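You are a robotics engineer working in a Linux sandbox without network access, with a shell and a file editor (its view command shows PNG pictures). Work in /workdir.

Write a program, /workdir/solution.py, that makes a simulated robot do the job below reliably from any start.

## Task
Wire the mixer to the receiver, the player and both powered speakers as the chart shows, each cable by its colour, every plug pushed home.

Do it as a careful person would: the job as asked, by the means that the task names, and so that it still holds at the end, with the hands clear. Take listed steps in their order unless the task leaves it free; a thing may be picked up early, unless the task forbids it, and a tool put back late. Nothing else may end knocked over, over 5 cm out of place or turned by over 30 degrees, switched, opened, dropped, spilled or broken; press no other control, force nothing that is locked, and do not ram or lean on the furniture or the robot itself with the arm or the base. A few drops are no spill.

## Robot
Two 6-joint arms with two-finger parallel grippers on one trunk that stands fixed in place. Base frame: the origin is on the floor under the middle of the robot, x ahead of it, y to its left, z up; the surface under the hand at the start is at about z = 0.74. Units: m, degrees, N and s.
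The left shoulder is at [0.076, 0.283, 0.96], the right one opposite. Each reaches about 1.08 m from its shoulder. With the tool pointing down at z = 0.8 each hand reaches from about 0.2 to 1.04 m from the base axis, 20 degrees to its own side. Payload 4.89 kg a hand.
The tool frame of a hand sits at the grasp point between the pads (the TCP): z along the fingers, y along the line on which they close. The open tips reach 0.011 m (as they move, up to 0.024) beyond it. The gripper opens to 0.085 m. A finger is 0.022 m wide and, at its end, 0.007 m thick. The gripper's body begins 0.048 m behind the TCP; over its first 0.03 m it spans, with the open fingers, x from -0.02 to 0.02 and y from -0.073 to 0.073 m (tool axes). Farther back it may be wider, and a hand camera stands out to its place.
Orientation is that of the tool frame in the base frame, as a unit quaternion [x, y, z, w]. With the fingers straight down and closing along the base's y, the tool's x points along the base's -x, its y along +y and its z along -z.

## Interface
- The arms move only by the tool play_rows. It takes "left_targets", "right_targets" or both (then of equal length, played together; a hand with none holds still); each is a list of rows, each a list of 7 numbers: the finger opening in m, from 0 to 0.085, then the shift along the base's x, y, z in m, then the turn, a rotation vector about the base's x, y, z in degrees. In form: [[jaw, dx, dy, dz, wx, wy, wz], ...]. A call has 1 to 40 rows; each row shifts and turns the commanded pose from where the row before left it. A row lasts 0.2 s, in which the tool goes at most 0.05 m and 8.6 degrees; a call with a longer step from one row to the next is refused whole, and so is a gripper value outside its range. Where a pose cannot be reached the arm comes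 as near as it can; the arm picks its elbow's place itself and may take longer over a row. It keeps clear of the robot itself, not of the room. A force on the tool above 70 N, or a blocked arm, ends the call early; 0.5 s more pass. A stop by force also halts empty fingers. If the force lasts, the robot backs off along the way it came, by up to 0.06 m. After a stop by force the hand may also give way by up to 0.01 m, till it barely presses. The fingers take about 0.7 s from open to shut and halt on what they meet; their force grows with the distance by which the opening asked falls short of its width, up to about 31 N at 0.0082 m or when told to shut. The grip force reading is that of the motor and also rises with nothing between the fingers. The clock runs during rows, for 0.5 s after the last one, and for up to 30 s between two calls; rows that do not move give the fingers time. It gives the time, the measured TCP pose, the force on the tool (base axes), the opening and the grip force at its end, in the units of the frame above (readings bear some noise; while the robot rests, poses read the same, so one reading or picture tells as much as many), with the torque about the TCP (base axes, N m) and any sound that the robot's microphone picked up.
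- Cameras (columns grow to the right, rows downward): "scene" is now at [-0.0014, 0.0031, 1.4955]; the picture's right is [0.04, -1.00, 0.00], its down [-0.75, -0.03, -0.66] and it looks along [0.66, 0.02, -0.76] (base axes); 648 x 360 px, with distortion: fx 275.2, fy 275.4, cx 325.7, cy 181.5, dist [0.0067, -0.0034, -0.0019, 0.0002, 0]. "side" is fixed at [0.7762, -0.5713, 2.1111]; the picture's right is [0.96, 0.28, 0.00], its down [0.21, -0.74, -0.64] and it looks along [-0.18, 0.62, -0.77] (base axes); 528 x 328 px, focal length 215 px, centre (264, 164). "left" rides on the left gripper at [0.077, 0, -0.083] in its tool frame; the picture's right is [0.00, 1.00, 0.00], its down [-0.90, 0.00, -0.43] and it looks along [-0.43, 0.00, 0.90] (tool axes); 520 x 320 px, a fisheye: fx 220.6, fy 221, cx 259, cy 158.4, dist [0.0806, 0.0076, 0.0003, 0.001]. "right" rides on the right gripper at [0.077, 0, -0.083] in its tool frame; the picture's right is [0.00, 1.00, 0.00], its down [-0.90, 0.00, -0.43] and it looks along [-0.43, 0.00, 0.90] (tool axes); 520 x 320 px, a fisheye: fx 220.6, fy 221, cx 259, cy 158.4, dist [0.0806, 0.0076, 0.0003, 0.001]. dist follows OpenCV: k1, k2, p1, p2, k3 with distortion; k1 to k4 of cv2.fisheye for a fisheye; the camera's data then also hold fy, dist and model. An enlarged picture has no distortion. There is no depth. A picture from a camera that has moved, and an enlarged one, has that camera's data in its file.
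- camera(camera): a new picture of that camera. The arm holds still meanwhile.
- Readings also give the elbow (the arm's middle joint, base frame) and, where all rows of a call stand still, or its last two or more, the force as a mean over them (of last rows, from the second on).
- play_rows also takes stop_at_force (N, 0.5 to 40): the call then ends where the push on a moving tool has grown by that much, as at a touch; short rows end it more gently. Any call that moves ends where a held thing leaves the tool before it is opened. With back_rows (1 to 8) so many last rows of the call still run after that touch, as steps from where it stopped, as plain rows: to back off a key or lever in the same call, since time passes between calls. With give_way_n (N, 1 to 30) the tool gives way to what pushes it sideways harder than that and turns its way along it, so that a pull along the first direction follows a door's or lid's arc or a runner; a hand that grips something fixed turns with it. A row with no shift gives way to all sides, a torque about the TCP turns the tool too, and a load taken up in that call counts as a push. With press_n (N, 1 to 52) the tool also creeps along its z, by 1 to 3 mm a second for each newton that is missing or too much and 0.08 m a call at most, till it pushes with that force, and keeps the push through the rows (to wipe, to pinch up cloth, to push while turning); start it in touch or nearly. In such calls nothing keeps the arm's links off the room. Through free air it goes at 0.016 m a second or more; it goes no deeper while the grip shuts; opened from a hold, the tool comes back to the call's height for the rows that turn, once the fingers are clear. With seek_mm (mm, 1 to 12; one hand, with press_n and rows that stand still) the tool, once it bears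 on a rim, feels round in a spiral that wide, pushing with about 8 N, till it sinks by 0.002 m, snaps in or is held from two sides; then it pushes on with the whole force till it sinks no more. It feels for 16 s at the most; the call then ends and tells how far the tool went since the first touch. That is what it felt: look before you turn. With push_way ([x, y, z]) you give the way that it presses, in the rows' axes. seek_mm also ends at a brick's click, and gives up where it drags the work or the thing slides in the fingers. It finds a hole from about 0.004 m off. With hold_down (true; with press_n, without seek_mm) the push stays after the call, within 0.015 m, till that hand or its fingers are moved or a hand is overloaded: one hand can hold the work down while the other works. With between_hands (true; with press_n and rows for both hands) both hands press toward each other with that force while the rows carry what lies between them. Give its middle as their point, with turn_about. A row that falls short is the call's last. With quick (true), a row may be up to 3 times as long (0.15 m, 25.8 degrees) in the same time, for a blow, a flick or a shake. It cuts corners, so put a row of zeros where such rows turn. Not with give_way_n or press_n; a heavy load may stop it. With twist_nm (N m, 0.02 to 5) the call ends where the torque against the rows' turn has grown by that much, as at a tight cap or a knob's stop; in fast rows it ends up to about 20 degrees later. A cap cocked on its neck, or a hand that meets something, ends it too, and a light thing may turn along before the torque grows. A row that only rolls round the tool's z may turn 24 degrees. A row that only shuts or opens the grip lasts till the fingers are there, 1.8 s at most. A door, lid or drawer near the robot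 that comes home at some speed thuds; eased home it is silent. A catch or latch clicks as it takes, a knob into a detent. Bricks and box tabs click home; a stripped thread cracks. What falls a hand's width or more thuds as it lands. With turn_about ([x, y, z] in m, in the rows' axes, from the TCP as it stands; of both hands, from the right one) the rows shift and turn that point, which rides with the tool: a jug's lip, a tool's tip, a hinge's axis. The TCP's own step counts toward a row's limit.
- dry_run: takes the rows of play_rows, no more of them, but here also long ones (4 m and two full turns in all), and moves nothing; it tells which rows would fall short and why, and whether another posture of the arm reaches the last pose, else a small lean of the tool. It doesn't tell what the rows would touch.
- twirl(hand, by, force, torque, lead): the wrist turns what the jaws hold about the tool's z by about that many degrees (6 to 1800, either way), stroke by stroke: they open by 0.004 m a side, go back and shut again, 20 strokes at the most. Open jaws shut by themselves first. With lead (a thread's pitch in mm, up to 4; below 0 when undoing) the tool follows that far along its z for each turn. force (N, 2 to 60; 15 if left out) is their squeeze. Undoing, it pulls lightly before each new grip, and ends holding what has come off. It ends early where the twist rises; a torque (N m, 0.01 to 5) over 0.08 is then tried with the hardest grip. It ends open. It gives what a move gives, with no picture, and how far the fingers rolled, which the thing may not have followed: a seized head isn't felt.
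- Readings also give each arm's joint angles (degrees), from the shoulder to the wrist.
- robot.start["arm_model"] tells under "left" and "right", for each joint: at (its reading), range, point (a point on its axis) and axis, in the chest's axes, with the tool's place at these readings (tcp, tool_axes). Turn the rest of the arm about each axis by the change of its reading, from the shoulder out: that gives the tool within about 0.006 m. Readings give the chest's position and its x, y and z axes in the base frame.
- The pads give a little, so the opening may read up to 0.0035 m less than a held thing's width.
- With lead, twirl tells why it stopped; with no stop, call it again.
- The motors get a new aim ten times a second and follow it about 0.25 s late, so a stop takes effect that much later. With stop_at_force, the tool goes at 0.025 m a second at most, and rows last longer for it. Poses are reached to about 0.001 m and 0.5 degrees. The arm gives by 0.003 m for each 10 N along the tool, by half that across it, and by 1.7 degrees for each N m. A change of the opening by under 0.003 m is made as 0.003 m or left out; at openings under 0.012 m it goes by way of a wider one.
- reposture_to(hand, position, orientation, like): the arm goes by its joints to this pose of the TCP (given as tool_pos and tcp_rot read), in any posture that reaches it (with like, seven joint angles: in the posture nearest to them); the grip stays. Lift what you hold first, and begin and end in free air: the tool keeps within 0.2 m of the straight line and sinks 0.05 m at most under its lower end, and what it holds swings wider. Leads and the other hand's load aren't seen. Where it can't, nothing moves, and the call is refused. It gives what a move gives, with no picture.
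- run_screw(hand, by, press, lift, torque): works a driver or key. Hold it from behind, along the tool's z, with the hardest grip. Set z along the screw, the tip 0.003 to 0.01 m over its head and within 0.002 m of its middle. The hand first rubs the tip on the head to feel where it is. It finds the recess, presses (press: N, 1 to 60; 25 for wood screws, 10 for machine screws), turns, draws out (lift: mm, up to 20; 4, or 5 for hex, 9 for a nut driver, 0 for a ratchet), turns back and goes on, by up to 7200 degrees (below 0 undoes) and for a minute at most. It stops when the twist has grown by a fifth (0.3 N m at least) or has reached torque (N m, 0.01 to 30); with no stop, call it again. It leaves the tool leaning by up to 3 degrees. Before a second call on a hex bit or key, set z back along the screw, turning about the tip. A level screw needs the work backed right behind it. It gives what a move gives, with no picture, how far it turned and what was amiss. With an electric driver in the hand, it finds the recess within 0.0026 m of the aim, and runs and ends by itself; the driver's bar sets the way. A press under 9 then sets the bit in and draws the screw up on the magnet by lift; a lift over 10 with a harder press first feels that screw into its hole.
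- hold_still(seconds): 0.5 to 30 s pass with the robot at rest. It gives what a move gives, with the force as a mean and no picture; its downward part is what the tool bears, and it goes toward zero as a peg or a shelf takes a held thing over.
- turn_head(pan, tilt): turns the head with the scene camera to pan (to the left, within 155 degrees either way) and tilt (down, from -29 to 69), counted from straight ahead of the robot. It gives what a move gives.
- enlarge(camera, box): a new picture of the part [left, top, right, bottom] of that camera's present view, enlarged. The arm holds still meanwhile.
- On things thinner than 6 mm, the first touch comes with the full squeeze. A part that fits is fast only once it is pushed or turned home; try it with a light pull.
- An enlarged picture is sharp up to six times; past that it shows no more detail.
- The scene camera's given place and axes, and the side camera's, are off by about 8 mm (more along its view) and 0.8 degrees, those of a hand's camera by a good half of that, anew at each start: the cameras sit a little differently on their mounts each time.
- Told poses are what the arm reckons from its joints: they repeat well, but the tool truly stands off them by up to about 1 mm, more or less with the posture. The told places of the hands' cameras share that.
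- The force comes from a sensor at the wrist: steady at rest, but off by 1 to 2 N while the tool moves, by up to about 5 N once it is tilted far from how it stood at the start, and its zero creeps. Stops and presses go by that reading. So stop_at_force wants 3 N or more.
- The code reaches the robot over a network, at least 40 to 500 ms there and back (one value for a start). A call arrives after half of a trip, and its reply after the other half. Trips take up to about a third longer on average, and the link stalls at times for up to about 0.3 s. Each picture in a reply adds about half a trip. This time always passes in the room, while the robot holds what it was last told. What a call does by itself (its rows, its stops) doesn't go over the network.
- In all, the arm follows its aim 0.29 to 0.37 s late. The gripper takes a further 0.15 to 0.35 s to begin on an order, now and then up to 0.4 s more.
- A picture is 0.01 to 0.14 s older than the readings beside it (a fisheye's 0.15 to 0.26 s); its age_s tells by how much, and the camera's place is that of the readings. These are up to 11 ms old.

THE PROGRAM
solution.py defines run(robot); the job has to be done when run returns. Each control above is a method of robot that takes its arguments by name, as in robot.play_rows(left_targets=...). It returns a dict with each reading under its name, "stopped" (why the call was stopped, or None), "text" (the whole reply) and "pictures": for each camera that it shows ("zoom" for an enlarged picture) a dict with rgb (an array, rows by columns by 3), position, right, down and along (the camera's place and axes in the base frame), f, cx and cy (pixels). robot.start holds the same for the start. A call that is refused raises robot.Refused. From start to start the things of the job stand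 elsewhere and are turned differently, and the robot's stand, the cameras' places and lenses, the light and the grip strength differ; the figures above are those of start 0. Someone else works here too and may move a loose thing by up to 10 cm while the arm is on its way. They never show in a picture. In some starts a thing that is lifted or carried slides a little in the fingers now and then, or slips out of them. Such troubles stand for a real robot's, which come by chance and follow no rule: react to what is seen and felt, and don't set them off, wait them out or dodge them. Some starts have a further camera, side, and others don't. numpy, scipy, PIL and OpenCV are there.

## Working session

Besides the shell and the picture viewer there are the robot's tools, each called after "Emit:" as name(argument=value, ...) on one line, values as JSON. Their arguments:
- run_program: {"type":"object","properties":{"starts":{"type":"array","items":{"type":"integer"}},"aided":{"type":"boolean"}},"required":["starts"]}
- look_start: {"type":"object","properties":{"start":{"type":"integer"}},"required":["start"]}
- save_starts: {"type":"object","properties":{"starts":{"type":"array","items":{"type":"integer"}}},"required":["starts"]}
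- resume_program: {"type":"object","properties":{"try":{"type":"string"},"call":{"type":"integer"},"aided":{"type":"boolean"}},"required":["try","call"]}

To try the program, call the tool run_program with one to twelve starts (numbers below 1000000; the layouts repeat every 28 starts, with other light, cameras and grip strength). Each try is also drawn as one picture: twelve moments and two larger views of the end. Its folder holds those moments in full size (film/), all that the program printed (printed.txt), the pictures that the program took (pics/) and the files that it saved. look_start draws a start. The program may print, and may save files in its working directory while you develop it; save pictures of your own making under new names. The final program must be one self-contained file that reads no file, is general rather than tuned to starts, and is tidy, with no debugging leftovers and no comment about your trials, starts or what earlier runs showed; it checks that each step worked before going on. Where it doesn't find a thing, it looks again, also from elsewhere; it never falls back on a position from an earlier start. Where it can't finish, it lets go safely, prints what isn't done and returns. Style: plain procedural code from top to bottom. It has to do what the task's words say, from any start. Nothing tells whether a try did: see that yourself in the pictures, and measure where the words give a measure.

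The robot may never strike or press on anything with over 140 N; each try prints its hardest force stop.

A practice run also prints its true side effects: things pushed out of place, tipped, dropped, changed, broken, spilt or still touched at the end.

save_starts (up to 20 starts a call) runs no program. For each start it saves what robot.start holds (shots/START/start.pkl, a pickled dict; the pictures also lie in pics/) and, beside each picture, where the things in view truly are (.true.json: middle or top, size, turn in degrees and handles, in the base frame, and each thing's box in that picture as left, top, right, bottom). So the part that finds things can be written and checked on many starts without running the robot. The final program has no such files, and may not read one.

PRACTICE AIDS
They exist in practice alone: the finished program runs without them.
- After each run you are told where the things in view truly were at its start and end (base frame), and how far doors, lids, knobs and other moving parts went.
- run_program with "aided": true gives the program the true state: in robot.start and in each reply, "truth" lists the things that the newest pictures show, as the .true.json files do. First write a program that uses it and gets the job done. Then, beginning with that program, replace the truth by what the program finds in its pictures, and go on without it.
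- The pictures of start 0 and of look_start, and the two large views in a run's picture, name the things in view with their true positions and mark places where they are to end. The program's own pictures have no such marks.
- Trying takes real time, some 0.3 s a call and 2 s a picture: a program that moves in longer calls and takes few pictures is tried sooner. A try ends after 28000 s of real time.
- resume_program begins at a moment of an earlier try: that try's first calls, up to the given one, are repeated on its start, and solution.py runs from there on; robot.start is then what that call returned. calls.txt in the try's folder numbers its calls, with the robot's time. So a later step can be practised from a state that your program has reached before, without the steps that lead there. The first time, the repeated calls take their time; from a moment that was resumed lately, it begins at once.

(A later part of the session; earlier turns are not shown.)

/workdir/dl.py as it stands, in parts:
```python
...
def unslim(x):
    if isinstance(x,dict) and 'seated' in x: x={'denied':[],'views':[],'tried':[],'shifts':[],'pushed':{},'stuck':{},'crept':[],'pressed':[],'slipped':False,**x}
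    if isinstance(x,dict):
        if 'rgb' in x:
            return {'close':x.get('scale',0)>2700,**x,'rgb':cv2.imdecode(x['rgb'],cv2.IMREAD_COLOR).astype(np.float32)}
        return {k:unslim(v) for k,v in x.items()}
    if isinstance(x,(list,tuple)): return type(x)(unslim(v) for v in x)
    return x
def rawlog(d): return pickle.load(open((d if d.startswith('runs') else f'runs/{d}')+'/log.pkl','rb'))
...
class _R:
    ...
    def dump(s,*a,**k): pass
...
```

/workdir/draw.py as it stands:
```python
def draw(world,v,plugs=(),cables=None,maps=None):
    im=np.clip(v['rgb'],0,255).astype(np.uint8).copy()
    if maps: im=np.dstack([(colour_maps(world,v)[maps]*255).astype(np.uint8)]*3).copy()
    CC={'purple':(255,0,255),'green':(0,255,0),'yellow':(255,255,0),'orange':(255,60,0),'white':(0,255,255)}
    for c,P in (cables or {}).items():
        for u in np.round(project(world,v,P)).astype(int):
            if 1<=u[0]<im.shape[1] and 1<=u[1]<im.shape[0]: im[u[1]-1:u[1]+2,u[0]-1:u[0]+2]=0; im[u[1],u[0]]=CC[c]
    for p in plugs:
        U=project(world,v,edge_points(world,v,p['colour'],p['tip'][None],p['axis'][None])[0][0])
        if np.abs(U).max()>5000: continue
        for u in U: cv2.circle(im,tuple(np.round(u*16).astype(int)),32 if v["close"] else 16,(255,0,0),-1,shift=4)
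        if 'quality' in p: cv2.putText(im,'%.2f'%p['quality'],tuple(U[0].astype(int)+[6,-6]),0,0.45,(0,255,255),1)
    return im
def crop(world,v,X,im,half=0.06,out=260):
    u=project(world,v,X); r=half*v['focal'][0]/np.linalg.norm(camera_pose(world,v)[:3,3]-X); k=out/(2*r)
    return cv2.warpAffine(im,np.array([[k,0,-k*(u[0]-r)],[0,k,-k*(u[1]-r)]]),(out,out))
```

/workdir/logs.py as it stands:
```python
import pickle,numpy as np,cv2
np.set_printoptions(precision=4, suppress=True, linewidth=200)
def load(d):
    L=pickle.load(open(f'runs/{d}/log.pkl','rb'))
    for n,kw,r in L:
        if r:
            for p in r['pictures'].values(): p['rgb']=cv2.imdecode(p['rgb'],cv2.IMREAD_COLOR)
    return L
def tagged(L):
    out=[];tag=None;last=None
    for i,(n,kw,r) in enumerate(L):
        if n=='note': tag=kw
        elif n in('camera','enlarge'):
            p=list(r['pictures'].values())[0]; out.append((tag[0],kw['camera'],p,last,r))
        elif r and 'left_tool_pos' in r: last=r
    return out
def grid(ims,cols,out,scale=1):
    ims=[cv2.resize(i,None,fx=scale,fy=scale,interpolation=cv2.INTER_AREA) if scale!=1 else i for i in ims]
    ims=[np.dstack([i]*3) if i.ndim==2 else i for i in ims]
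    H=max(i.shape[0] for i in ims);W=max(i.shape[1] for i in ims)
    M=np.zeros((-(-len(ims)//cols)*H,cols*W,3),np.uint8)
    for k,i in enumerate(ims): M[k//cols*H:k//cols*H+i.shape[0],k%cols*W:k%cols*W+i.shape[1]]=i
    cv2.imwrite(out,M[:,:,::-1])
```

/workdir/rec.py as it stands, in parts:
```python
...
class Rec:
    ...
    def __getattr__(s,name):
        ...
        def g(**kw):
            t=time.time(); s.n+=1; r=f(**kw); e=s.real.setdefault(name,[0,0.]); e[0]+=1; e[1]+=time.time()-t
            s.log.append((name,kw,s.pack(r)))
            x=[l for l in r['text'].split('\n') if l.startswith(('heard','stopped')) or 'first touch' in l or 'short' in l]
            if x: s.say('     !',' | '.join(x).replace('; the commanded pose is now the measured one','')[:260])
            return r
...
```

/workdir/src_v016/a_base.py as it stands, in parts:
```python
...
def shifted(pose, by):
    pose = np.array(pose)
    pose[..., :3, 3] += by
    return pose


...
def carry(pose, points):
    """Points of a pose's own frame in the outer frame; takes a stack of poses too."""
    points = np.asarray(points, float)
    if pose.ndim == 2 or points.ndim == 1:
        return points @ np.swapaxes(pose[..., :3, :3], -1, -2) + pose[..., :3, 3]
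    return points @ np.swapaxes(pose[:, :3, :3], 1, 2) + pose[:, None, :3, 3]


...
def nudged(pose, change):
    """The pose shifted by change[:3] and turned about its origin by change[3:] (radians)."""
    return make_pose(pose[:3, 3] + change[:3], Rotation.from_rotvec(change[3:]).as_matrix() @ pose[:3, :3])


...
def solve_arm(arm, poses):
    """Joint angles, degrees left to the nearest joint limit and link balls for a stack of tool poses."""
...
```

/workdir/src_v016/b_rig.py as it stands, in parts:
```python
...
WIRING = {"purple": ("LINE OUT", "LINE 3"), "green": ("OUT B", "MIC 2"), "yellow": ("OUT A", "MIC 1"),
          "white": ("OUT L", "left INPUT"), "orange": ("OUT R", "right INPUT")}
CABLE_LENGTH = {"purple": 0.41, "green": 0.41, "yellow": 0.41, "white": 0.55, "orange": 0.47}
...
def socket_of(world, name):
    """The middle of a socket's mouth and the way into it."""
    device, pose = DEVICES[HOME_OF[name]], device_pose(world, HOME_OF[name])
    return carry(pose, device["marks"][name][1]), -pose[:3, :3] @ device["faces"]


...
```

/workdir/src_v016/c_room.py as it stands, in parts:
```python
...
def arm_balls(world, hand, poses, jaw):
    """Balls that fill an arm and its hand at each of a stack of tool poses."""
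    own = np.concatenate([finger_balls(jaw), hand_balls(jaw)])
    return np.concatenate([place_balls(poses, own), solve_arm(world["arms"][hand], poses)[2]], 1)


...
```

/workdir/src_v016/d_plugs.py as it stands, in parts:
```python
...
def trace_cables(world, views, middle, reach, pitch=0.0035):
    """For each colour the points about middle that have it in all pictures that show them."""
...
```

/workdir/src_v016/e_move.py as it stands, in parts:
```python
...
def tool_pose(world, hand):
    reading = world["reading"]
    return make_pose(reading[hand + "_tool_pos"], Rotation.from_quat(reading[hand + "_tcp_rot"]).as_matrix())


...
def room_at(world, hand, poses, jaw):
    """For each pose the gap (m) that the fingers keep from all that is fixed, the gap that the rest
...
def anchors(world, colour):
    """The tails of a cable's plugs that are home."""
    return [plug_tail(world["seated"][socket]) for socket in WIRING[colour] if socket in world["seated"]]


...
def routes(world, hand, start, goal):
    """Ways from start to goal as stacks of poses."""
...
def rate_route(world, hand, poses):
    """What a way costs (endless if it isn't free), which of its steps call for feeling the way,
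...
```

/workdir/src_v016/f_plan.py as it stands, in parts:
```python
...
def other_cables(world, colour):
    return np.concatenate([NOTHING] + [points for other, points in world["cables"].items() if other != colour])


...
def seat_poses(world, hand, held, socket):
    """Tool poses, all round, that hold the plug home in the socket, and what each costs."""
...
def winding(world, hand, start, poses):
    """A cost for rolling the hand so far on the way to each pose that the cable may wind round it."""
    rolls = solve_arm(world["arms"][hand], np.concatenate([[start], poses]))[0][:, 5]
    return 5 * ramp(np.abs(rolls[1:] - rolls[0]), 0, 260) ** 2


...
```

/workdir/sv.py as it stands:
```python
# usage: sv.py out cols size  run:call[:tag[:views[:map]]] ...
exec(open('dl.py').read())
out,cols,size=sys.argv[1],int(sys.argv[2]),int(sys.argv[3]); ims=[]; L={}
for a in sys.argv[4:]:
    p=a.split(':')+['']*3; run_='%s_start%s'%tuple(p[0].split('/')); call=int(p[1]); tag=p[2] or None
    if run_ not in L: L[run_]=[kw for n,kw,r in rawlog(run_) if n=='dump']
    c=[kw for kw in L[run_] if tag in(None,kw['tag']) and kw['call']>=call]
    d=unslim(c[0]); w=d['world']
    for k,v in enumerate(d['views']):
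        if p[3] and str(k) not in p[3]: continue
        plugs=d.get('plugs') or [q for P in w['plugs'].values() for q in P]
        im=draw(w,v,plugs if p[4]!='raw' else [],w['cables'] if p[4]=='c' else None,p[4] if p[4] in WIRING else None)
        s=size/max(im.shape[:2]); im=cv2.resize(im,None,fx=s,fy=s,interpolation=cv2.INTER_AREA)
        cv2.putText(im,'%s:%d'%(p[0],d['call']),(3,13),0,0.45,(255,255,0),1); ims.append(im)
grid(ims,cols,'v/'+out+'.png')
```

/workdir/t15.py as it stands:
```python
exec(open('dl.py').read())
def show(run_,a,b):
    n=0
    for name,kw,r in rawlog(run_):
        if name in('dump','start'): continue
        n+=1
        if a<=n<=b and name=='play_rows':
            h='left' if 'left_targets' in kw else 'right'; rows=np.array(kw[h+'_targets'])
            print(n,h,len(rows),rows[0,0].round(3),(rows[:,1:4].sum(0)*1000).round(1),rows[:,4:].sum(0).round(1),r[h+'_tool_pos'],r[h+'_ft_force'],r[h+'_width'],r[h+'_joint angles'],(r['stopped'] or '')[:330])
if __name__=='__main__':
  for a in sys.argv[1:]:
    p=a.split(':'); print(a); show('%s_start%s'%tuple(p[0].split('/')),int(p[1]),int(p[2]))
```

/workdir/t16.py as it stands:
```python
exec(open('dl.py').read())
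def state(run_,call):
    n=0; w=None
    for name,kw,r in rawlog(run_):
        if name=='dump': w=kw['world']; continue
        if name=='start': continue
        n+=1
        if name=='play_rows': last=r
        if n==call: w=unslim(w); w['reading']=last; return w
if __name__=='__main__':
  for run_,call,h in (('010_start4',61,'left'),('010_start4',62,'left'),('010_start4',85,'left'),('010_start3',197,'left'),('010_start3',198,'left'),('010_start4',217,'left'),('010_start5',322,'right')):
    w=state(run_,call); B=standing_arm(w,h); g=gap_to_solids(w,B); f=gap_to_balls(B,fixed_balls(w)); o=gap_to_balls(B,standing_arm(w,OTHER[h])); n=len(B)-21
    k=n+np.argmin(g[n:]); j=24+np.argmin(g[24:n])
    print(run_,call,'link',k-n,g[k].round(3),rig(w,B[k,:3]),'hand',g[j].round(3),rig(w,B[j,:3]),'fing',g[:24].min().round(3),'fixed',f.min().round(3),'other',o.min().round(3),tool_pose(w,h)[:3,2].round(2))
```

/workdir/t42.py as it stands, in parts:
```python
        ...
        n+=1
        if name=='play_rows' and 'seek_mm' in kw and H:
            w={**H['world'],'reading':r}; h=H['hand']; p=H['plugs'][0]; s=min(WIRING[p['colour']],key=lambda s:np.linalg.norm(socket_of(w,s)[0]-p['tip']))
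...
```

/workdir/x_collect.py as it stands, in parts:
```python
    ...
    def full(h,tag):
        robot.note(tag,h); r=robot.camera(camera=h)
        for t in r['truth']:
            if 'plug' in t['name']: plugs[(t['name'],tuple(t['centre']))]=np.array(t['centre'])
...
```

```bash
cd /workdir && cat > t43.py <<'EOF'
# why routes to the best seat fail
from t16 import *
np.set_printoptions(precision=0,suppress=True,linewidth=220)
def cases(pat):
  for d in sorted(glob.glob('runs/'+pat)):
    T=open(d+'/trace.txt').read(); calls=sorted({int(c) for c in re.findall(r'\[(\d+) \d+s\] no route \w+ 0 inf 0\n\[\d+ \d+s\] bring failed',T)})
    for c in calls:
        w=state(d,c); H=next((kw for n,kw,r in rawlog(d) if n=='dump' and kw['tag']=='held' and c<=kw['call']<c+20),None)
        if not H: continue
        w['held']=H['world']['held']; h=H['hand']; w['jaw'][h]=0; p=H['plugs'][0]; w['held'][h].setdefault('tether',0.41)
        s=min(WIRING[p['colour']],key=lambda s:np.linalg.norm(socket_of(w,s)[0]-p['tip']))
        yield d,c,w,h,s
if __name__=='__main__':
  for d,c,w,h,s in cases('016*'):
        held=w['held'][h]; poses,costs=seat_poses(w,h,held,s); costs+=winding(w,h,tool_pose(w,h),poses); k=np.argmin(costs)
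        goal=shifted(poses[k],-(0.031)*socket_of(w,s)[1]); A=solve_arm(w['arms'][h],np.array([tool_pose(w,h),goal]))
        out=[]
        for P in routes(w,h,tool_pose(w,h),goal):
            a,sp,_=solve_arm(w['arms'][h],P); f,r,_=room_at(w,h,P,0); j=np.argmin(sp)
            out.append('%d/%d/%d%s'%(sp.min(),r.min()*1000,np.abs(np.diff(a,axis=0)).max(),'*'*int(np.isfinite(rate_route(w,h,P)[0]))))
        print(d[-2:],c,s,A[0][0],A[0][1],' '.join(out))
EOF
python3 t43.py
```

```text
28 277 OUT A [  8.  31. 103. 111. 102.  -7.] [   6.   43.  116.  198.   58. -151.] 24/-3/6 24/-3/6 24/-3/6 24/-7/6 24/-3/6 24/-3/6 24/-3/6 24/-3/6
29 286 OUT A [   4.   34.  112.  162.  108. -135.] [   6.   46.  108.  192.   57. -152.] 23/-4/5 23/-4/5 23/-4/5 23/-4/5 23/-4/5 23/-4/5 23/-4/5 23/-4/5
30 303 OUT A [  40.   54.   58.   87.  103. -113.] [  39.   46.   90.  139.  134. -152.] 23/-3/6 23/-3/6 23/-3/6 23/-3/6 23/-3/6 23/-3/5 23/-3/6 23/-3/5
33 210 OUT A [  5.  36.  92. 105.  97. -15.] [  -3.   47.  119.  206.   43. -150.] 24/-4/6 24/-4/6 24/-4/6 24/-8/6 24/-4/6 23/-4/6 24/-4/6 23/-4/6
35 225 OUT A [  2.  40.  85. 105.  88. -18.] [  -3.   49.  110.  199.   43. -150.] 24/-1/6 24/-1/6 24/-1/6 24/-6/6 24/-1/6 23/-1/6 24/-1/6 23/-1/6
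38 155 OUT B [ -2.  47.  93. 137.  35. -94.] [  15.   49.  105.  203.   74. -144.] 21/-5/4 21/-5/4 21/-5/4 21/-12/4 21/-5/4 21/-5/4 21/-5/4 21/-5/4
38 288 OUT A [  2.  38.  90. 103.  91.  -2.] [   6.   46.  108.  193.   58. -151.] 24/-6/6 24/-6/6 24/-6/6 24/-8/6 24/-6/6 24/-6/6 24/-6/6 24/-6/6
40 173 OUT B [  15.   50.   77.  142.  102. -145.] [  17.   59.   76.  179.   65. -142.] 30/-5/4 30/-5/4 30/-5/4 30/-5/5 30/-5/5 30/-5/5 30/-5/5 30/-5/5
42 284 OUT A [ -4.  51.  74. 123.  59.  86.] [  -8.   57.   93.  189.   34. -151.] 20/-3/10 20/-3/10 20/-3/10 20/-5/10 20/-3/10 19/-3/10 20/-3/10 19/-3/10
42 395 OUT A [   0.   31.  120.  173.  104. -150.] [  -8.   57.   93.  189.   35. -150.] 20/-5/5 20/-5/5 20/-5/5 20/-7/6 20/-5/5 19/-5/6 20/-5/6 19/-5/6
52 256 OUT A [-18.  40.  96. 103.  46. -65.] [  -9.   52.  111.  201.   34. -152.] 20/-9/4 20/-9/4 20/-9/4 19/-10/4 20/-9/4 18/-9/5 19/-9/4 18/-9/5
```

```bash
cd /workdir && python3 t15.py 016/37:364:367 016/37:373:378 016/30:636:640 016/47:140:142 | cut -c1-420 | sed 's/stopped in row/R/; s/the commanded pose is now the measured one//'
```

```text
016/37:364:367
364 right 3 0.0 [0. 0. 0.] [0. 0. 0.] [0.5588, -0.1277, 0.8137] [1.5, -1.1, 2.0] 0.0171 [13.2, 52.1, 0.0, 134.1, 249.5, 81.3, -3.8] R 3 (right hand): it sank and bears again, or is held from two sides; 
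365 right 3 0.027 [0. 0. 0.] [0. 0. 0.] [0.5588, -0.1277, 0.8137] [1.4, -0.8, 0.4] 0.0274 [13.2, 52.1, 0.0, 134.1, 249.5, 81.3, -3.7] 
366 right 5 0.027 [-132.1  -56.1   74.7] [0. 0. 0.] [0.4312, -0.1823, 0.8856] [1.1, -0.5, 0.5] 0.0274 [6.2, 44.5, 0.0, 159.1, 266.3, 75.1, -7.0] 
367 left 2 0.085 [ 8.2 -1.9 11.3] [ 4.1 -2.7 -2.6] [0.5145, 0.0188, 0.9299] [0.4, -3.9, -2.2] 0.0851 [12.9, 22.2, 0.0, 131.4, 195.4, 50.0, -52.4] 
016/37:373:378
374 right 5 0.027 [  0.    0.  111.8] [ 0. -0. -0.] [0.4307, -0.182, 0.8926] [1.0, -0.7, -0.4] 0.0274 [6.2, 42.1, 0.0, 159.5, 264.3, 75.1, -7.0] 
375 right 24 0.027 [ -30.7 -378.   207.4] [  0.3  61.4 -43.9] [0.4307, -0.182, 0.8925] [0.8, -0.5, -0.5] 0.0274 [6.2, 42.1, 0.0, 159.5, 264.3, 75.1, -7.0] 
376 left 8 0.085 [-128.4   52.2  -56.8] [-13.9 -27.5   5.3] [0.4573, -0.0947, 1.0207] [1.4, -2.4, -1.7] 0.0851 [50.0, 16.8, 0.0, 108.2, 159.9, 116.4, -140.6] 
378 right 32 0.032 [251.  -33.3 -98.9] [115.   90.9 -81.1] [0.4309, -0.182, 0.894] [2.0, -1.0, -0.1] 0.0319 [6.2, 41.6, 0.0, 159.5, 263.9, 75.1, -7.0] 
016/30:636:640
637 right 5 0.027 [  0.   0. 119.] [-0. -0. -0.] [0.4674, -0.2389, 0.8502] [0.6, 0.1, 0.8] 0.0273 [-25.9, 38.8, 0.0, 159.6, 224.4, 31.4, -60.5] 
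638 right 21 0.027 [139.2 355.8 193.4] [-13.6  22.8  -3.2] [0.4675, -0.2389, 0.85] [0.7, 0.1, 0.6] 0.0273 [-25.9, 38.8, 0.0, 159.6, 224.4, 31.4, -60.5] 
639 right 5 0.027 [  0.    0.  113.5] [ 0. -0.  0.] [0.4675, -0.2389, 0.85] [0.8, 0.0, 0.7] 0.0273 [-25.9, 38.8, 0.0, 159.6, 224.4, 31.4, -60.5] 
640 right 22 0.027 [110.  375.9 188.6] [-34.8  -5.4  16. ] [0.4675, -0.2389, 0.85] [0.7, 0.1, 0.7] 0.0273 [-25.9, 38.8, 0.0, 159.6, 224.4, 31.4, -60.5] 
016/47:140:142
141 right 7 0.085 [-42.8  43.1 -77.8] [ 27.2 -19.  -24.1] [0.451, 0.1043, 0.8601] [5.5, -0.4, 2.1] 0.0852 [56.3, 58.6, 0.0, 106.7, 242.3, 134.3, 13.7] 
142 right 7 0.085 [ -9.   42.5 -18.2] [-33.3  -7.6  -9.1] [0.4513, 0.1058, 0.8599] [5.6, -0.6, 2.1] 0.0852 [56.6, 58.5, 0.0, 106.4, 241.2, 135.0, 13.9] 
```

```bash
cd /workdir && awk '/\[40[3-9] /,/\[515 /' runs/016_start30/trace.txt | grep -E 'held|pushed|brought|first touch' | cut -c1-150 | head -24; python3 sv.py a 4 330 016/30:416:held 016/30:422:held 016/30:458:held 016/35:326:held
```

```text
[409 1521s] brought OUT R 4.1 [ 0.39  0.54 -0.75]
[412 1524s] held 0.47/0.46 [-0.165  0.933  0.495] 1.4 0.0172 [1.1, -0.3, 0.3]
[414 1526s]      ! the right tool went since the first touch: [0.0002, -0.0066, -0.0062] | stopped in row 3 (right hand): it sank and bears again, or 
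[414 1538s] pushed 22 [ 2.9 -5.6 14.5] -0.2 [0.6, -0.7, 2.0]
[418 1541s] held 0.49/0.46 [-0.721  0.502 -1.263] 1.4 0.0172 [1.1, 0.0, -0.4]
[420 1544s]      ! the right tool went since the first touch: [-0.0038, -0.0008, -0.006] | stopped in row 3 (right hand): it sank and bears again, or 
[420 1547s] pushed 26 [-2.3  0.2 13.4] 3.0 [0.9, -0.6, 1.1]
[424 1550s] held 0.51/0.44 [-1.901 -1.583 -0.907] 4.4 0.0175 [1.1, -0.1, -0.4]
[426 1552s]      ! the right tool went since the first touch: [0.0021, -0.0098, -0.005]
[426 1569s] pushed 30 [  4.4 -10.2  15. ] -0.7 [2.9, 1.9, 7.8]
[452 1654s] brought OUT R 3.6 [ 0.16  0.77 -0.62]
[456 1662s] held 0.52/0.43 [-1.012  1.239  1.046] 1.6 0.0172 [1.3, -0.8, -0.7]
[458 1664s]      ! the right tool went since the first touch: [0.0001, -0.0081, -0.0047] | stopped in row 3 (right hand): it sank and bears again, or 
[458 1674s] pushed 22 [ 1.2 -6.6 15.8] 1.6 [2.0, -2.0, 3.8]
[463 1679s] held 0.53/0.48 [-0.812 -0.323  0.962] 3.2 0.0175 [1.3, 0.0, -0.4]
[465 1681s]      ! the right tool went since the first touch: [-0.0005, -0.0045, -0.0066] | stopped in row 3 (right hand): it sank and bears again, or
[465 1688s] pushed 26 [ 2.4 -1.7 14.3] 1.6 [0.9, -0.3, 1.8]
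[469 1692s] held 0.51/0.46 [-0.934 -0.133 -0.637] 0.6 0.0175 [1.3, -0.5, -0.7]
[471 1694s]      ! the right tool went since the first touch: [0.0013, -0.0032, -0.0058] | stopped in row 3 (right hand): it sank and bears again, or 
[471 1699s] pushed 30 [ 2.6 -2.2 14.9] -1.8 [1.4, -0.4, 0.5]
[495 1777s] brought OUT R 3.1 [-0.21  0.64 -0.74]
[498 1779s] held 0.45/0.5 [-1.764  0.659  1.783] 1.7 0.0172 [1.0, -0.7, -0.6]
[501 1785s] brought OUT R 4.4 [-0.14  0.68 -0.72]
[504 1787s] held 0.51/0.5 [-1.255  0.334  0.255] 0.8 0.0172 [1.0, -0.6, -0.7]
```

View /workdir/v/a.png

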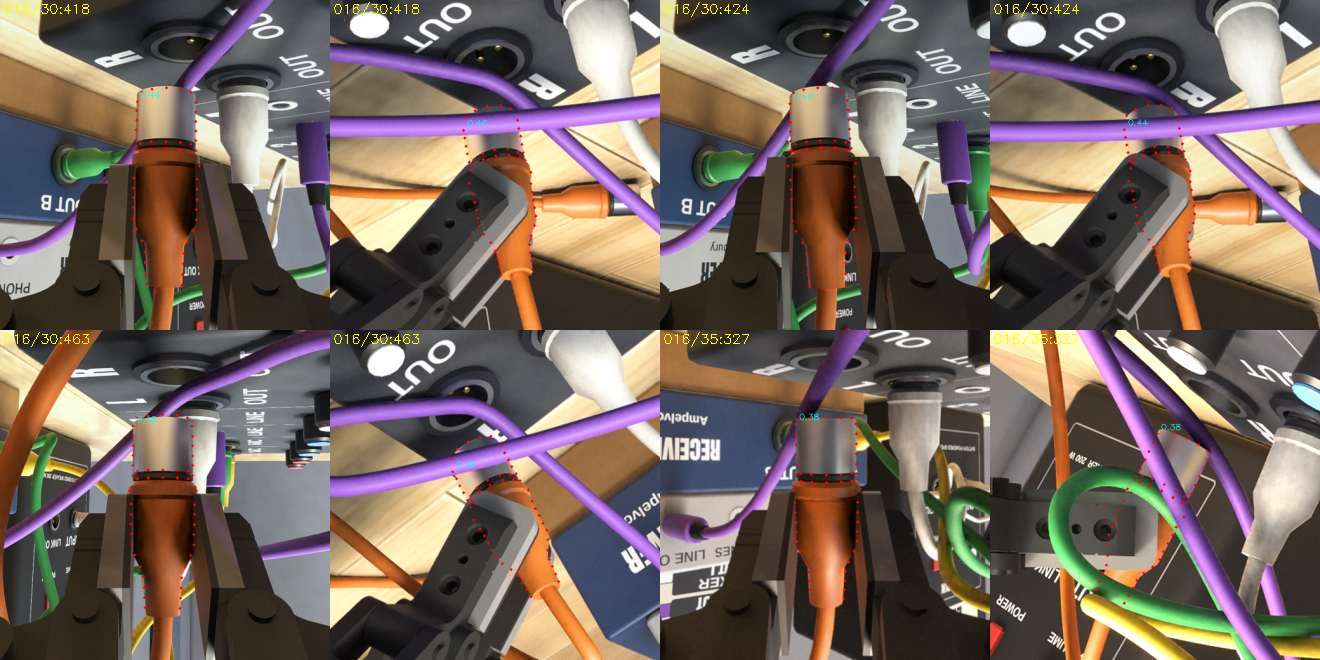

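```bash
cd /workdir && cat > t44.py <<'EOF'
# cables over sockets against the outcome of pushes
exec(open('dl.py').read()); import collections
np.set_printoptions(precision=0,suppress=True,linewidth=220); N=collections.Counter(); cases=[]
for d in sorted(glob.glob('runs/01[36]_start*')):
    n=0; H=None
    for name,kw,r in rawlog(d):
        if name=='dump':
            if kw['tag']=='held': H=kw
            continue
        if name=='start': continue
        n+=1
        if name=='play_rows' and 'seek_mm' in kw and H:
            w={**H['world'],'reading':r}; h=H['hand']; p=H['plugs'][0]; s=min(WIRING[p['colour']],key=lambda s:np.linalg.norm(socket_of(w,s)[0]-p['tip']))
            mouth,way=socket_of(w,s); tip=carry(tool_pose(w,h)@np.linalg.inv(tool_pose(H['world'],h)),p['tip']); ins=(tip-mouth)@way
            def near(C):
                C=C-mouth; a=-C@way; C=C[(a>-0.003)&(a<0.03)]; rr=np.linalg.norm(np.cross(C,way),axis=1)
                return (rr.min()*1000,-C[np.argmin(rr)]@way*1000) if len(C) else (99,0)
            rec=near(other_cables(w,p['colour'])); V=unslim(H['views']); cl=(99,0)
            if len(V)>1:
                T=trace_cables(w,V,mouth,0.035,0.002); cl=near(np.concatenate([T[c] for c in T if c not in(p['colour'],'white')]))
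            bad=ins<0.0045; N[bad,rec[0]<13,cl[0]<13]+=1
            if bad or rec[0]<10 or cl[0]<10: print(d[5:].replace('_start','/'),H['call'],s,'BAD' if bad else 'ok',round(ins*1000),np.array(rec),np.array(cl)); cases.append((d,H,s,bad))
print(N); pickle.dump(cases,open('blocked.pkl','wb'))
EOF
time python3 t44.py | sed 's/np.True_/T/g; s/np.False_/F/g' | paste - - | column -t -s$'\t'
```

```text
bash: column: command not found

real	1m26.203s
user	1m24.680s
sys	0m1.503s
```

```bash
cd /workdir && python3 t44.py | sed 's/np.True_/T/g; s/np.False_/F/g; s/\. */ /g' | paste -d'|' - - 
```

```text
013/21 235 MIC 2 ok 15 [ 5 16 ] [7 9 ]|013/21 323 OUT L ok 16 [19 20 ] [4 1 ]
013/22 205 MIC 2 ok 16 [146 23 ] [ 5 23 ]|013/22 235 MIC 1 ok 15 [101 27 ] [ 9 29 ]
013/22 425 OUT R ok 15 [ 6 13 ] [12 25 ]|013/23 198 MIC 2 ok 16 [150 2 ] [ 9 29 ]
013/23 230 MIC 1 ok 15 [53 13 ] [1 1 ]|013/23 324 OUT L ok 16 [7 2 ] [99  0]
013/23 424 right INPUT BAD 0 [99  0] [99  0]|013/25 175 MIC 2 ok 15 [46 16 ] [ 9 27 ]
013/25 210 MIC 1 ok 15 [116 20 ] [ 5 21 ]|013/25 396 OUT R ok 14 [10 13 ] [ 1 23 ]
013/25 403 OUT R BAD 0 [10 13 ] [ 1 11 ]|013/25 409 OUT R BAD 1 [10 13 ] [ 1 19 ]
013/25 437 OUT R ok 16 [7 6 ] [4 5 ]|013/26 256 MIC 2 ok 14 [51 13 ] [ 1 15 ]
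013/26 287 MIC 1 ok 15 [33 2 ] [ 5 17 ]|013/26 413 OUT L BAD 2 [9 9 ] [ 1 19 ]
013/26 419 OUT L ok 15 [9 9 ] [ 3 19 ]|013/26 497 right INPUT BAD 0 [99  0] [99  0]
013/26 526 OUT R ok 17 [13 27 ] [ 5 15 ]|013/27 233 MIC 2 ok 16 [107 20 ] [ 3 13 ]
013/27 379 OUT L ok 15 [54 2 ] [ 1 29 ]|013/31 157 MIC 2 ok 15 [69 27 ] [ 3 27 ]
013/31 243 OUT L BAD 1 [8 9 ] [1 5 ]|013/31 250 OUT L ok 14 [8 9 ] [ 1 15 ]
013/31 300 OUT R ok 15 [ 6 16 ] [ 1 15 ]|013/32 403 left INPUT BAD 2 [99  0] [99  0]
013/32 410 left INPUT BAD 3 [99  0] [99  0]|013/32 467 OUT R BAD 3 [7 2 ] [1 1 ]
013/32 473 OUT R ok 15 [7 2 ] [1 1 ]|013/34 194 MIC 2 ok 15 [51 20 ] [ 8 19 ]
013/34 353 OUT R ok 15 [30 6 ] [ 6 19 ]|013/41 231 MIC 2 ok 15 [66 20 ] [ 3 23 ]
013/41 319 OUT L BAD 2 [10 2 ] [1 1 ]|013/41 325 OUT L ok 9 [10 2 ] [ 3 25 ]
013/41 332 OUT L BAD 4 [10 2 ] [ 1 17 ]|013/41 424 OUT L ok 7 [27 27 ] [ 1 13 ]
013/41 594 OUT R ok 18 [18 20 ] [9 1 ]|013/41 703 OUT L ok 16 [50 27 ] [ 7 29 ]
013/45 221 MIC 2 ok 16 [48 27 ] [ 3 29 ]|013/45 325 OUT L BAD 2 [20 13 ] [1 5 ]
013/45 331 OUT L ok 15 [20 13 ] [ 3 21 ]|013/45 391 OUT R ok 16 [ 4 27 ] [ 3 17 ]
013/46 199 MIC 2 ok 15 [81 16 ] [ 9 19 ]|013/46 286 OUT L ok 15 [19 6 ] [ 1 23 ]
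013/46 345 OUT R ok 16 [ 9 27 ] [ 3 13 ]|016/28 212 MIC 2 ok 15 [60 20 ] [ 8 29 ]
016/28 590 OUT R ok 15 [14 6 ] [ 3 15 ]|016/29 204 MIC 2 ok 16 [32 23 ] [ 3 21 ]
016/29 373 OUT R ok 17 [69 6 ] [9 3 ]|016/29 399 right INPUT BAD 3 [99  0] [99  0]
016/30 143 OUT B BAD 2 [133 15 ] [99  0]|016/30 412 OUT R BAD 1 [ 4 23 ] [1 3 ]
016/30 418 OUT R BAD 2 [ 4 23 ] [1 9 ]|016/30 424 OUT R BAD 0 [ 4 23 ] [1 7 ]
016/30 456 OUT R BAD -1 [3 9 ] [1 7 ]|016/30 463 OUT R BAD 1 [3 9 ] [1 5 ]
016/30 469 OUT R BAD 0 [3 9 ] [ 3 11 ]|016/30 510 OUT R ok 11 [6 2 ] [1 3 ]
016/30 622 OUT R BAD 1 [3 2 ] [1 5 ]|016/30 628 OUT R ok 15 [3 2 ] [4 5 ]
016/33 163 MIC 2 ok 16 [210 27 ] [ 8 23 ]|016/33 215 OUT A BAD 1 [114 27 ] [99  0]
016/33 302 OUT R BAD 3 [68 13 ] [23 15 ]|016/35 179 MIC 2 ok 16 [39 27 ] [ 7 17 ]
016/35 257 OUT L ok 15 [10 23 ] [99  0]|016/35 327 OUT R BAD -1 [ 9 13 ] [1 7 ]
016/35 333 OUT R BAD 1 [ 9 13 ] [1 3 ]|016/35 341 OUT R ok 15 [ 9 13 ] [1 7 ]
016/36 177 MIC 2 BAD 4 [3 9 ] [ 1 11 ]|016/36 183 MIC 2 ok 9 [3 9 ] [ 1 13 ]
016/36 230 MIC 2 ok 16 [7 6 ] [1 3 ]|016/36 452 OUT A BAD 2 [357 29 ] [34 9 ]
016/36 484 MIC 1 ok 12 [ 9 13 ] [6 1 ]|016/37 196 MIC 1 ok 10 [59 23 ] [ 9 19 ]
016/37 243 OUT A BAD 2 [49 16 ] [99  0]|016/38 321 OUT L ok 15 [11 20 ] [ 3 21 ]
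016/38 380 OUT R ok 15 [12 6 ] [ 4 23 ]|016/40 129 MIC 2 ok 15 [199 16 ] [1 3 ]
016/40 209 MIC 1 ok 16 [26 9 ] [1 3 ]|016/40 298 OUT L ok 15 [8 9 ] [11 3 ]
016/42 159 MIC 2 ok 17 [119 23 ] [ 5 27 ]|016/42 227 MIC 1 ok 17 [87 27 ] [ 7 29 ]
016/42 353 MIC 1 BAD 4 [103 27 ] [ 9 15 ]|016/42 359 MIC 1 ok 16 [103 27 ] [ 8 17 ]
016/47 172 MIC 1 ok 15 [43 20 ] [ 6 21 ]|016/47 320 right INPUT BAD 1 [99  0] [99  0]
016/52 204 MIC 2 ok 15 [98 2 ] [ 8 17 ]|016/52 291 OUT L BAD -3 [7 6 ] [1 1 ]
016/52 297 OUT L ok 15 [7 6 ] [1 7 ]|016/52 398 OUT R ok 15 [25 27 ] [ 7 13 ]
Counter({(F, F, False): 191, (F, F, T): 44, (F, T, T): 22, (T, T, T): 18, (T, False, False): 11, (F, T, False): 3, (T, F, T): 2})|
```

```bash
cd /workdir && python3 t15.py 016/42:294:313 016/28:470:488 | sed 's/stopped in row \([0-9]*\).*/STOP \1/; s/\[[^]]*, 0\.0, [^]]*,[^]]*,[^]]*,[^]]*\]//; s/  */ /g' | cut -c1-140; ls runs/016_start42/film | head -20
```

```text
016/42:294:313
294 left 3 0.0 [0. 0. 0.] [0. 0. 0.] [0.8462, 0.1854, 0.8129] [-2.4, -0.2, 0.9] 0.0183 STOP 3
295 left 3 0.027 [0. 0. 0.] [0. 0. 0.] [0.8459, 0.1853, 0.812] [-1.9, -1.5, -0.2] 0.0273 
296 left 5 0.027 [-82.3 79.9 115.6] [0. 0. 0.] [0.8123, 0.2154, 0.8558] [-1.4, -4.1, -4.1] 0.0265 STOP 2
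297 left 2 0.027 [ 7.9 -7.5 -10.4] [0. 0. 0.] [0.8218, 0.2092, 0.8475] [-1.4, -0.8, -0.6] 0.0269 
298 left 9 0.027 [-1.6 -1.3 -2.1] [-23.6 22. 31.6] [0.8199, 0.2083, 0.8454] [-0.8, 0.0, -0.6] 0.0273 
299 left 4 0.027 [-56.3 56.9 82.2] [0. 0. 0.] [0.7957, 0.2319, 0.8794] [0.9, -2.0, -4.5] 0.0269 STOP 2
300 left 2 0.027 [ 7.9 -7.5 -10.3] [0. 0. 0.] [0.8037, 0.2254, 0.8711] [-1.0, 0.9, -1.0] 0.0269 
301 left 9 0.027 [-0.1 -1. -2. ] [-23.7 22.3 31.2] [0.8043, 0.2242, 0.8666] [-0.9, 0.8, -7.9] 0.0269 
302 left 3 0.027 [-40.7 41. 61. ] [0. 0. 0.] [0.7919, 0.2339, 0.8849] [0.0, -2.7, -5.6] 0.0269 STOP 1
303 left 2 0.027 [ 7.9 -7.5 -10.3] [0. 0. 0.] [0.8, 0.2283, 0.8754] [-0.6, 0.1, -0.4] 0.0273 
304 left 17 0.027 [-0.2 -1.9 -0.8] [ 62.8 -59.8 -82.6] [0.8004, 0.225, 0.8744] [-1.1, 0.0, -0.5] 0.0273 
305 left 6 0.027 [-116.1 28.8 59.3] [-11.6 -0.9 14.1] [0.768, 0.2328, 0.8901] [0.8, -0.2, -3.2] 0.0269 STOP 2
306 left 2 0.027 [ 32.4 -7.8 -15.7] [ 3.1 0.5 -4.9] [0.8007, 0.2244, 0.8751] [-1.5, -0.4, 0.3] 0.0273 
307 left 7 0.027 [-53.2 13.3 104.2] [-5.1 -0.3 6.7] [0.8016, 0.2226, 0.9153] [0.8, -0.9, -2.7] 0.0269 STOP 3
308 left 3 0.027 [ -0.9 1.8 -40.2] [-0.3 0.3 -0.3] [0.7997, 0.225, 0.875] [-0.8, 0.4, -0.8] 0.0273 
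309 left 7 0.027 [-26.4 6.6 144.3] [-2.5 -0.2 3.4] [0.8012, 0.2242, 0.9154] [-0.5, -0.1, -2.8] 0.0269 STOP 2
310 left 2 0.027 [ -1.5 0.8 -40.4] [-0.3 0.3 -0.3] [0.799, 0.225, 0.8758] [-1.3, -0.2, 0.2] 0.0273 
311 left 7 0.027 [-67.4 12.1 57.6] [-16.4 16.2 27.2] [0.7707, 0.2294, 0.8976] [-0.7, -0.2, -2.1] 0.0269 STOP 4
312 left 3 0.027 [ 17.1 -2.4 -12.2] [ 4.4 -4.6 -7.7] [0.7879, 0.228, 0.885] [-0.8, 0.0, -0.6] 0.0273 
313 left 3 0.027 [ 0. 0. 58.4] [ 0. -0. 0.] [0.7882, 0.2269, 0.9425] [0.9, -0.4, -4.3] 0.0269 
016/28:470:488
470 right 2 0.0 [-2.2 -7.2 29.4] [0. 0. 0.] [0.6514, -0.0798, 0.8028] [-1.4, -2.7, -0.7] 0.0041 
471 right 7 0.0 [ -9.9 -139.8 -8.4] [ -0.2 -0.3 -34.8] [0.6437, -0.1799, 0.7976] [-3.7, 4.5, 0.5] 0.0041 STOP 5
472 right 3 0.0 [ 4.4 53.5 2.4] [ 0.2 0.6 14.2] [0.6481, -0.1273, 0.799] [-1.0, -2.6, -1.0] 0.0041 
473 right 7 0.0 [ -6.6 -92.3 -4.6] [ 0.6 -0.8 -24.1] [0.6434, -0.1835, 0.8101] [-3.5, 5.6, 0.2] 0.0041 STOP 4
474 right 3 0.0 [ 3. 33.1 -1.1] [-0. 0.3 9.4] [0.6477, -0.1512, 0.8079] [-1.9, -1.6, -0.3] 0.0041 
475 right 5 0.0 [-96.2 -38.2 -13.5] [ 0.6 -0.9 -18.4] [0.6214, -0.1595, 0.8062] [-1.3, -1.5, -0.3] 0.0041 STOP 2
476 right 2 0.0 [26.3 8.3 1.7] [ 0. -0.1 4.7] [0.6479, -0.15, 0.8079] [-1.3, -1.7, -0.8] 0.0041 
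477 right 7 0.0 [-96.4 -39.4 -13.5] [ 0.8 -1. -18. ] [0.5551, -0.1891, 0.7975] [4.2, 1.7, 1.6] 0.0041 STOP 7
478 right 3 0.0 [20.5 9.6 20.4] [-0.6 0.6 4. ] [0.5738, -0.18, 0.8173] [-0.6, -1.9, -0.3] 0.0041 
479 right 2 0.0 [ 0. 0. -43.3] [0. 0. 0.] [0.5747, -0.1796, 0.8074] [-0.8, -1.4, -0.3] 0.0041 STOP 1
480 right 3 0.018 [0. 0. 0.] [0. 0. 0.] [0.5748, -0.1796, 0.8076] [-0.7, -2.0, 0.2] 0.0181 
481 right 3 0.018 [-31.6 -29.3 59.2] [0. 0. 0.] [0.5487, -0.2057, 0.8597] [4.5, 1.0, -1.8] 0.0183 STOP 3
482 right 2 0.018 [ 6.7 6.2 -11.9] [0. 0. 0.] [0.5541, -0.1997, 0.8481] [-0.6, -1.6, -0.2] 0.0181 
483 right 9 0.018 [ 1.3 0.2 -0.3] [ 20.1 18.9 -35.5] [0.5563, -0.1998, 0.8479] [0.6, -0.8, -0.1] 0.0181 
484 right 2 0.018 [-13.1 -9.1 18.9] [0. 0. 0.] [0.5508, -0.2053, 0.8595] [7.4, -0.9, -1.5] 0.0188 STOP 2
485 right 2 0.018 [ 6.6 6.4 -11.9] [0. 0. 0.] [0.5559, -0.1991, 0.848] [0.6, -1.6, 0.0] 0.0181 
486 right 9 0.018 [ 1.5 0.2 -0.4] [ 19.9 19. -35.2] [0.5622, -0.2006, 0.8485] [5.5, -2.8, -0.1] 0.0188 STOP 9
487 right 2 0.018 [-19. -8.3 18.3] [0. 0. 0.] [0.5412, -0.2077, 0.8669] [-0.3, -1.1, -0.3] 0.0181 STOP 2
488 right 2 0.018 [ 6.7 6.3 -11.9] [0. 0. 0.] [0.5477, -0.2012, 0.8554] [-0.9, -1.7, 0.8] 0.0181 
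00_0s.png
01_45s.png
02_97s.png
03_179s.png
04_288s.png
05_423s.png
06_683s.png
07_947s.png
08_1242s.png
09_1473s.png
10_1727s.png
11_2003s.png
```

```bash
cd /workdir && cat > t45.py <<'EOF'
exec(open('dl.py').read())
for d in sorted(glob.glob('runs/016_start3[3578]')):
    w=None; last=None; both=out=0
    for name,kw,r in rawlog(d):
        if name=='dump': w=kw['world']; continue
        if name=='play_rows' and w and len(kw)==1:
            h=list(kw)[0].split('_')[0]; P=[tool_pose({'reading':last},h)]
            for row in kw[h+'_targets']: P.append(nudged(P[-1],np.r_[row[1:4],np.radians(row[4:])]))
            P=np.array(P); B=arm_balls(w,h,P,0.04); m=np.full(len(P),9.)
            for c in WIRING:
                e=anchors(w,c)
                if len(e)==2: m=np.minimum(m,sum(np.linalg.norm(B[...,:3]-x,axis=-1) for x in e).min(1)-CABLE_LENGTH[c])
            L=np.linalg.norm(np.diff(P[:,:3,3],axis=0),axis=1); ins=np.minimum(m[1:],m[:-1])<0
            both+=L@ins; out+=L@(ins&(np.diff(m)>-0.005))
        if name in('play_rows','start'): last=r
    print(d,round(both/0.022),round(out/0.022))
EOF
python3 t45.py
```

```text
runs/016_start33 197 107
runs/016_start35 249 146
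runs/016_start37 287 174
runs/016_start38 311 198
```

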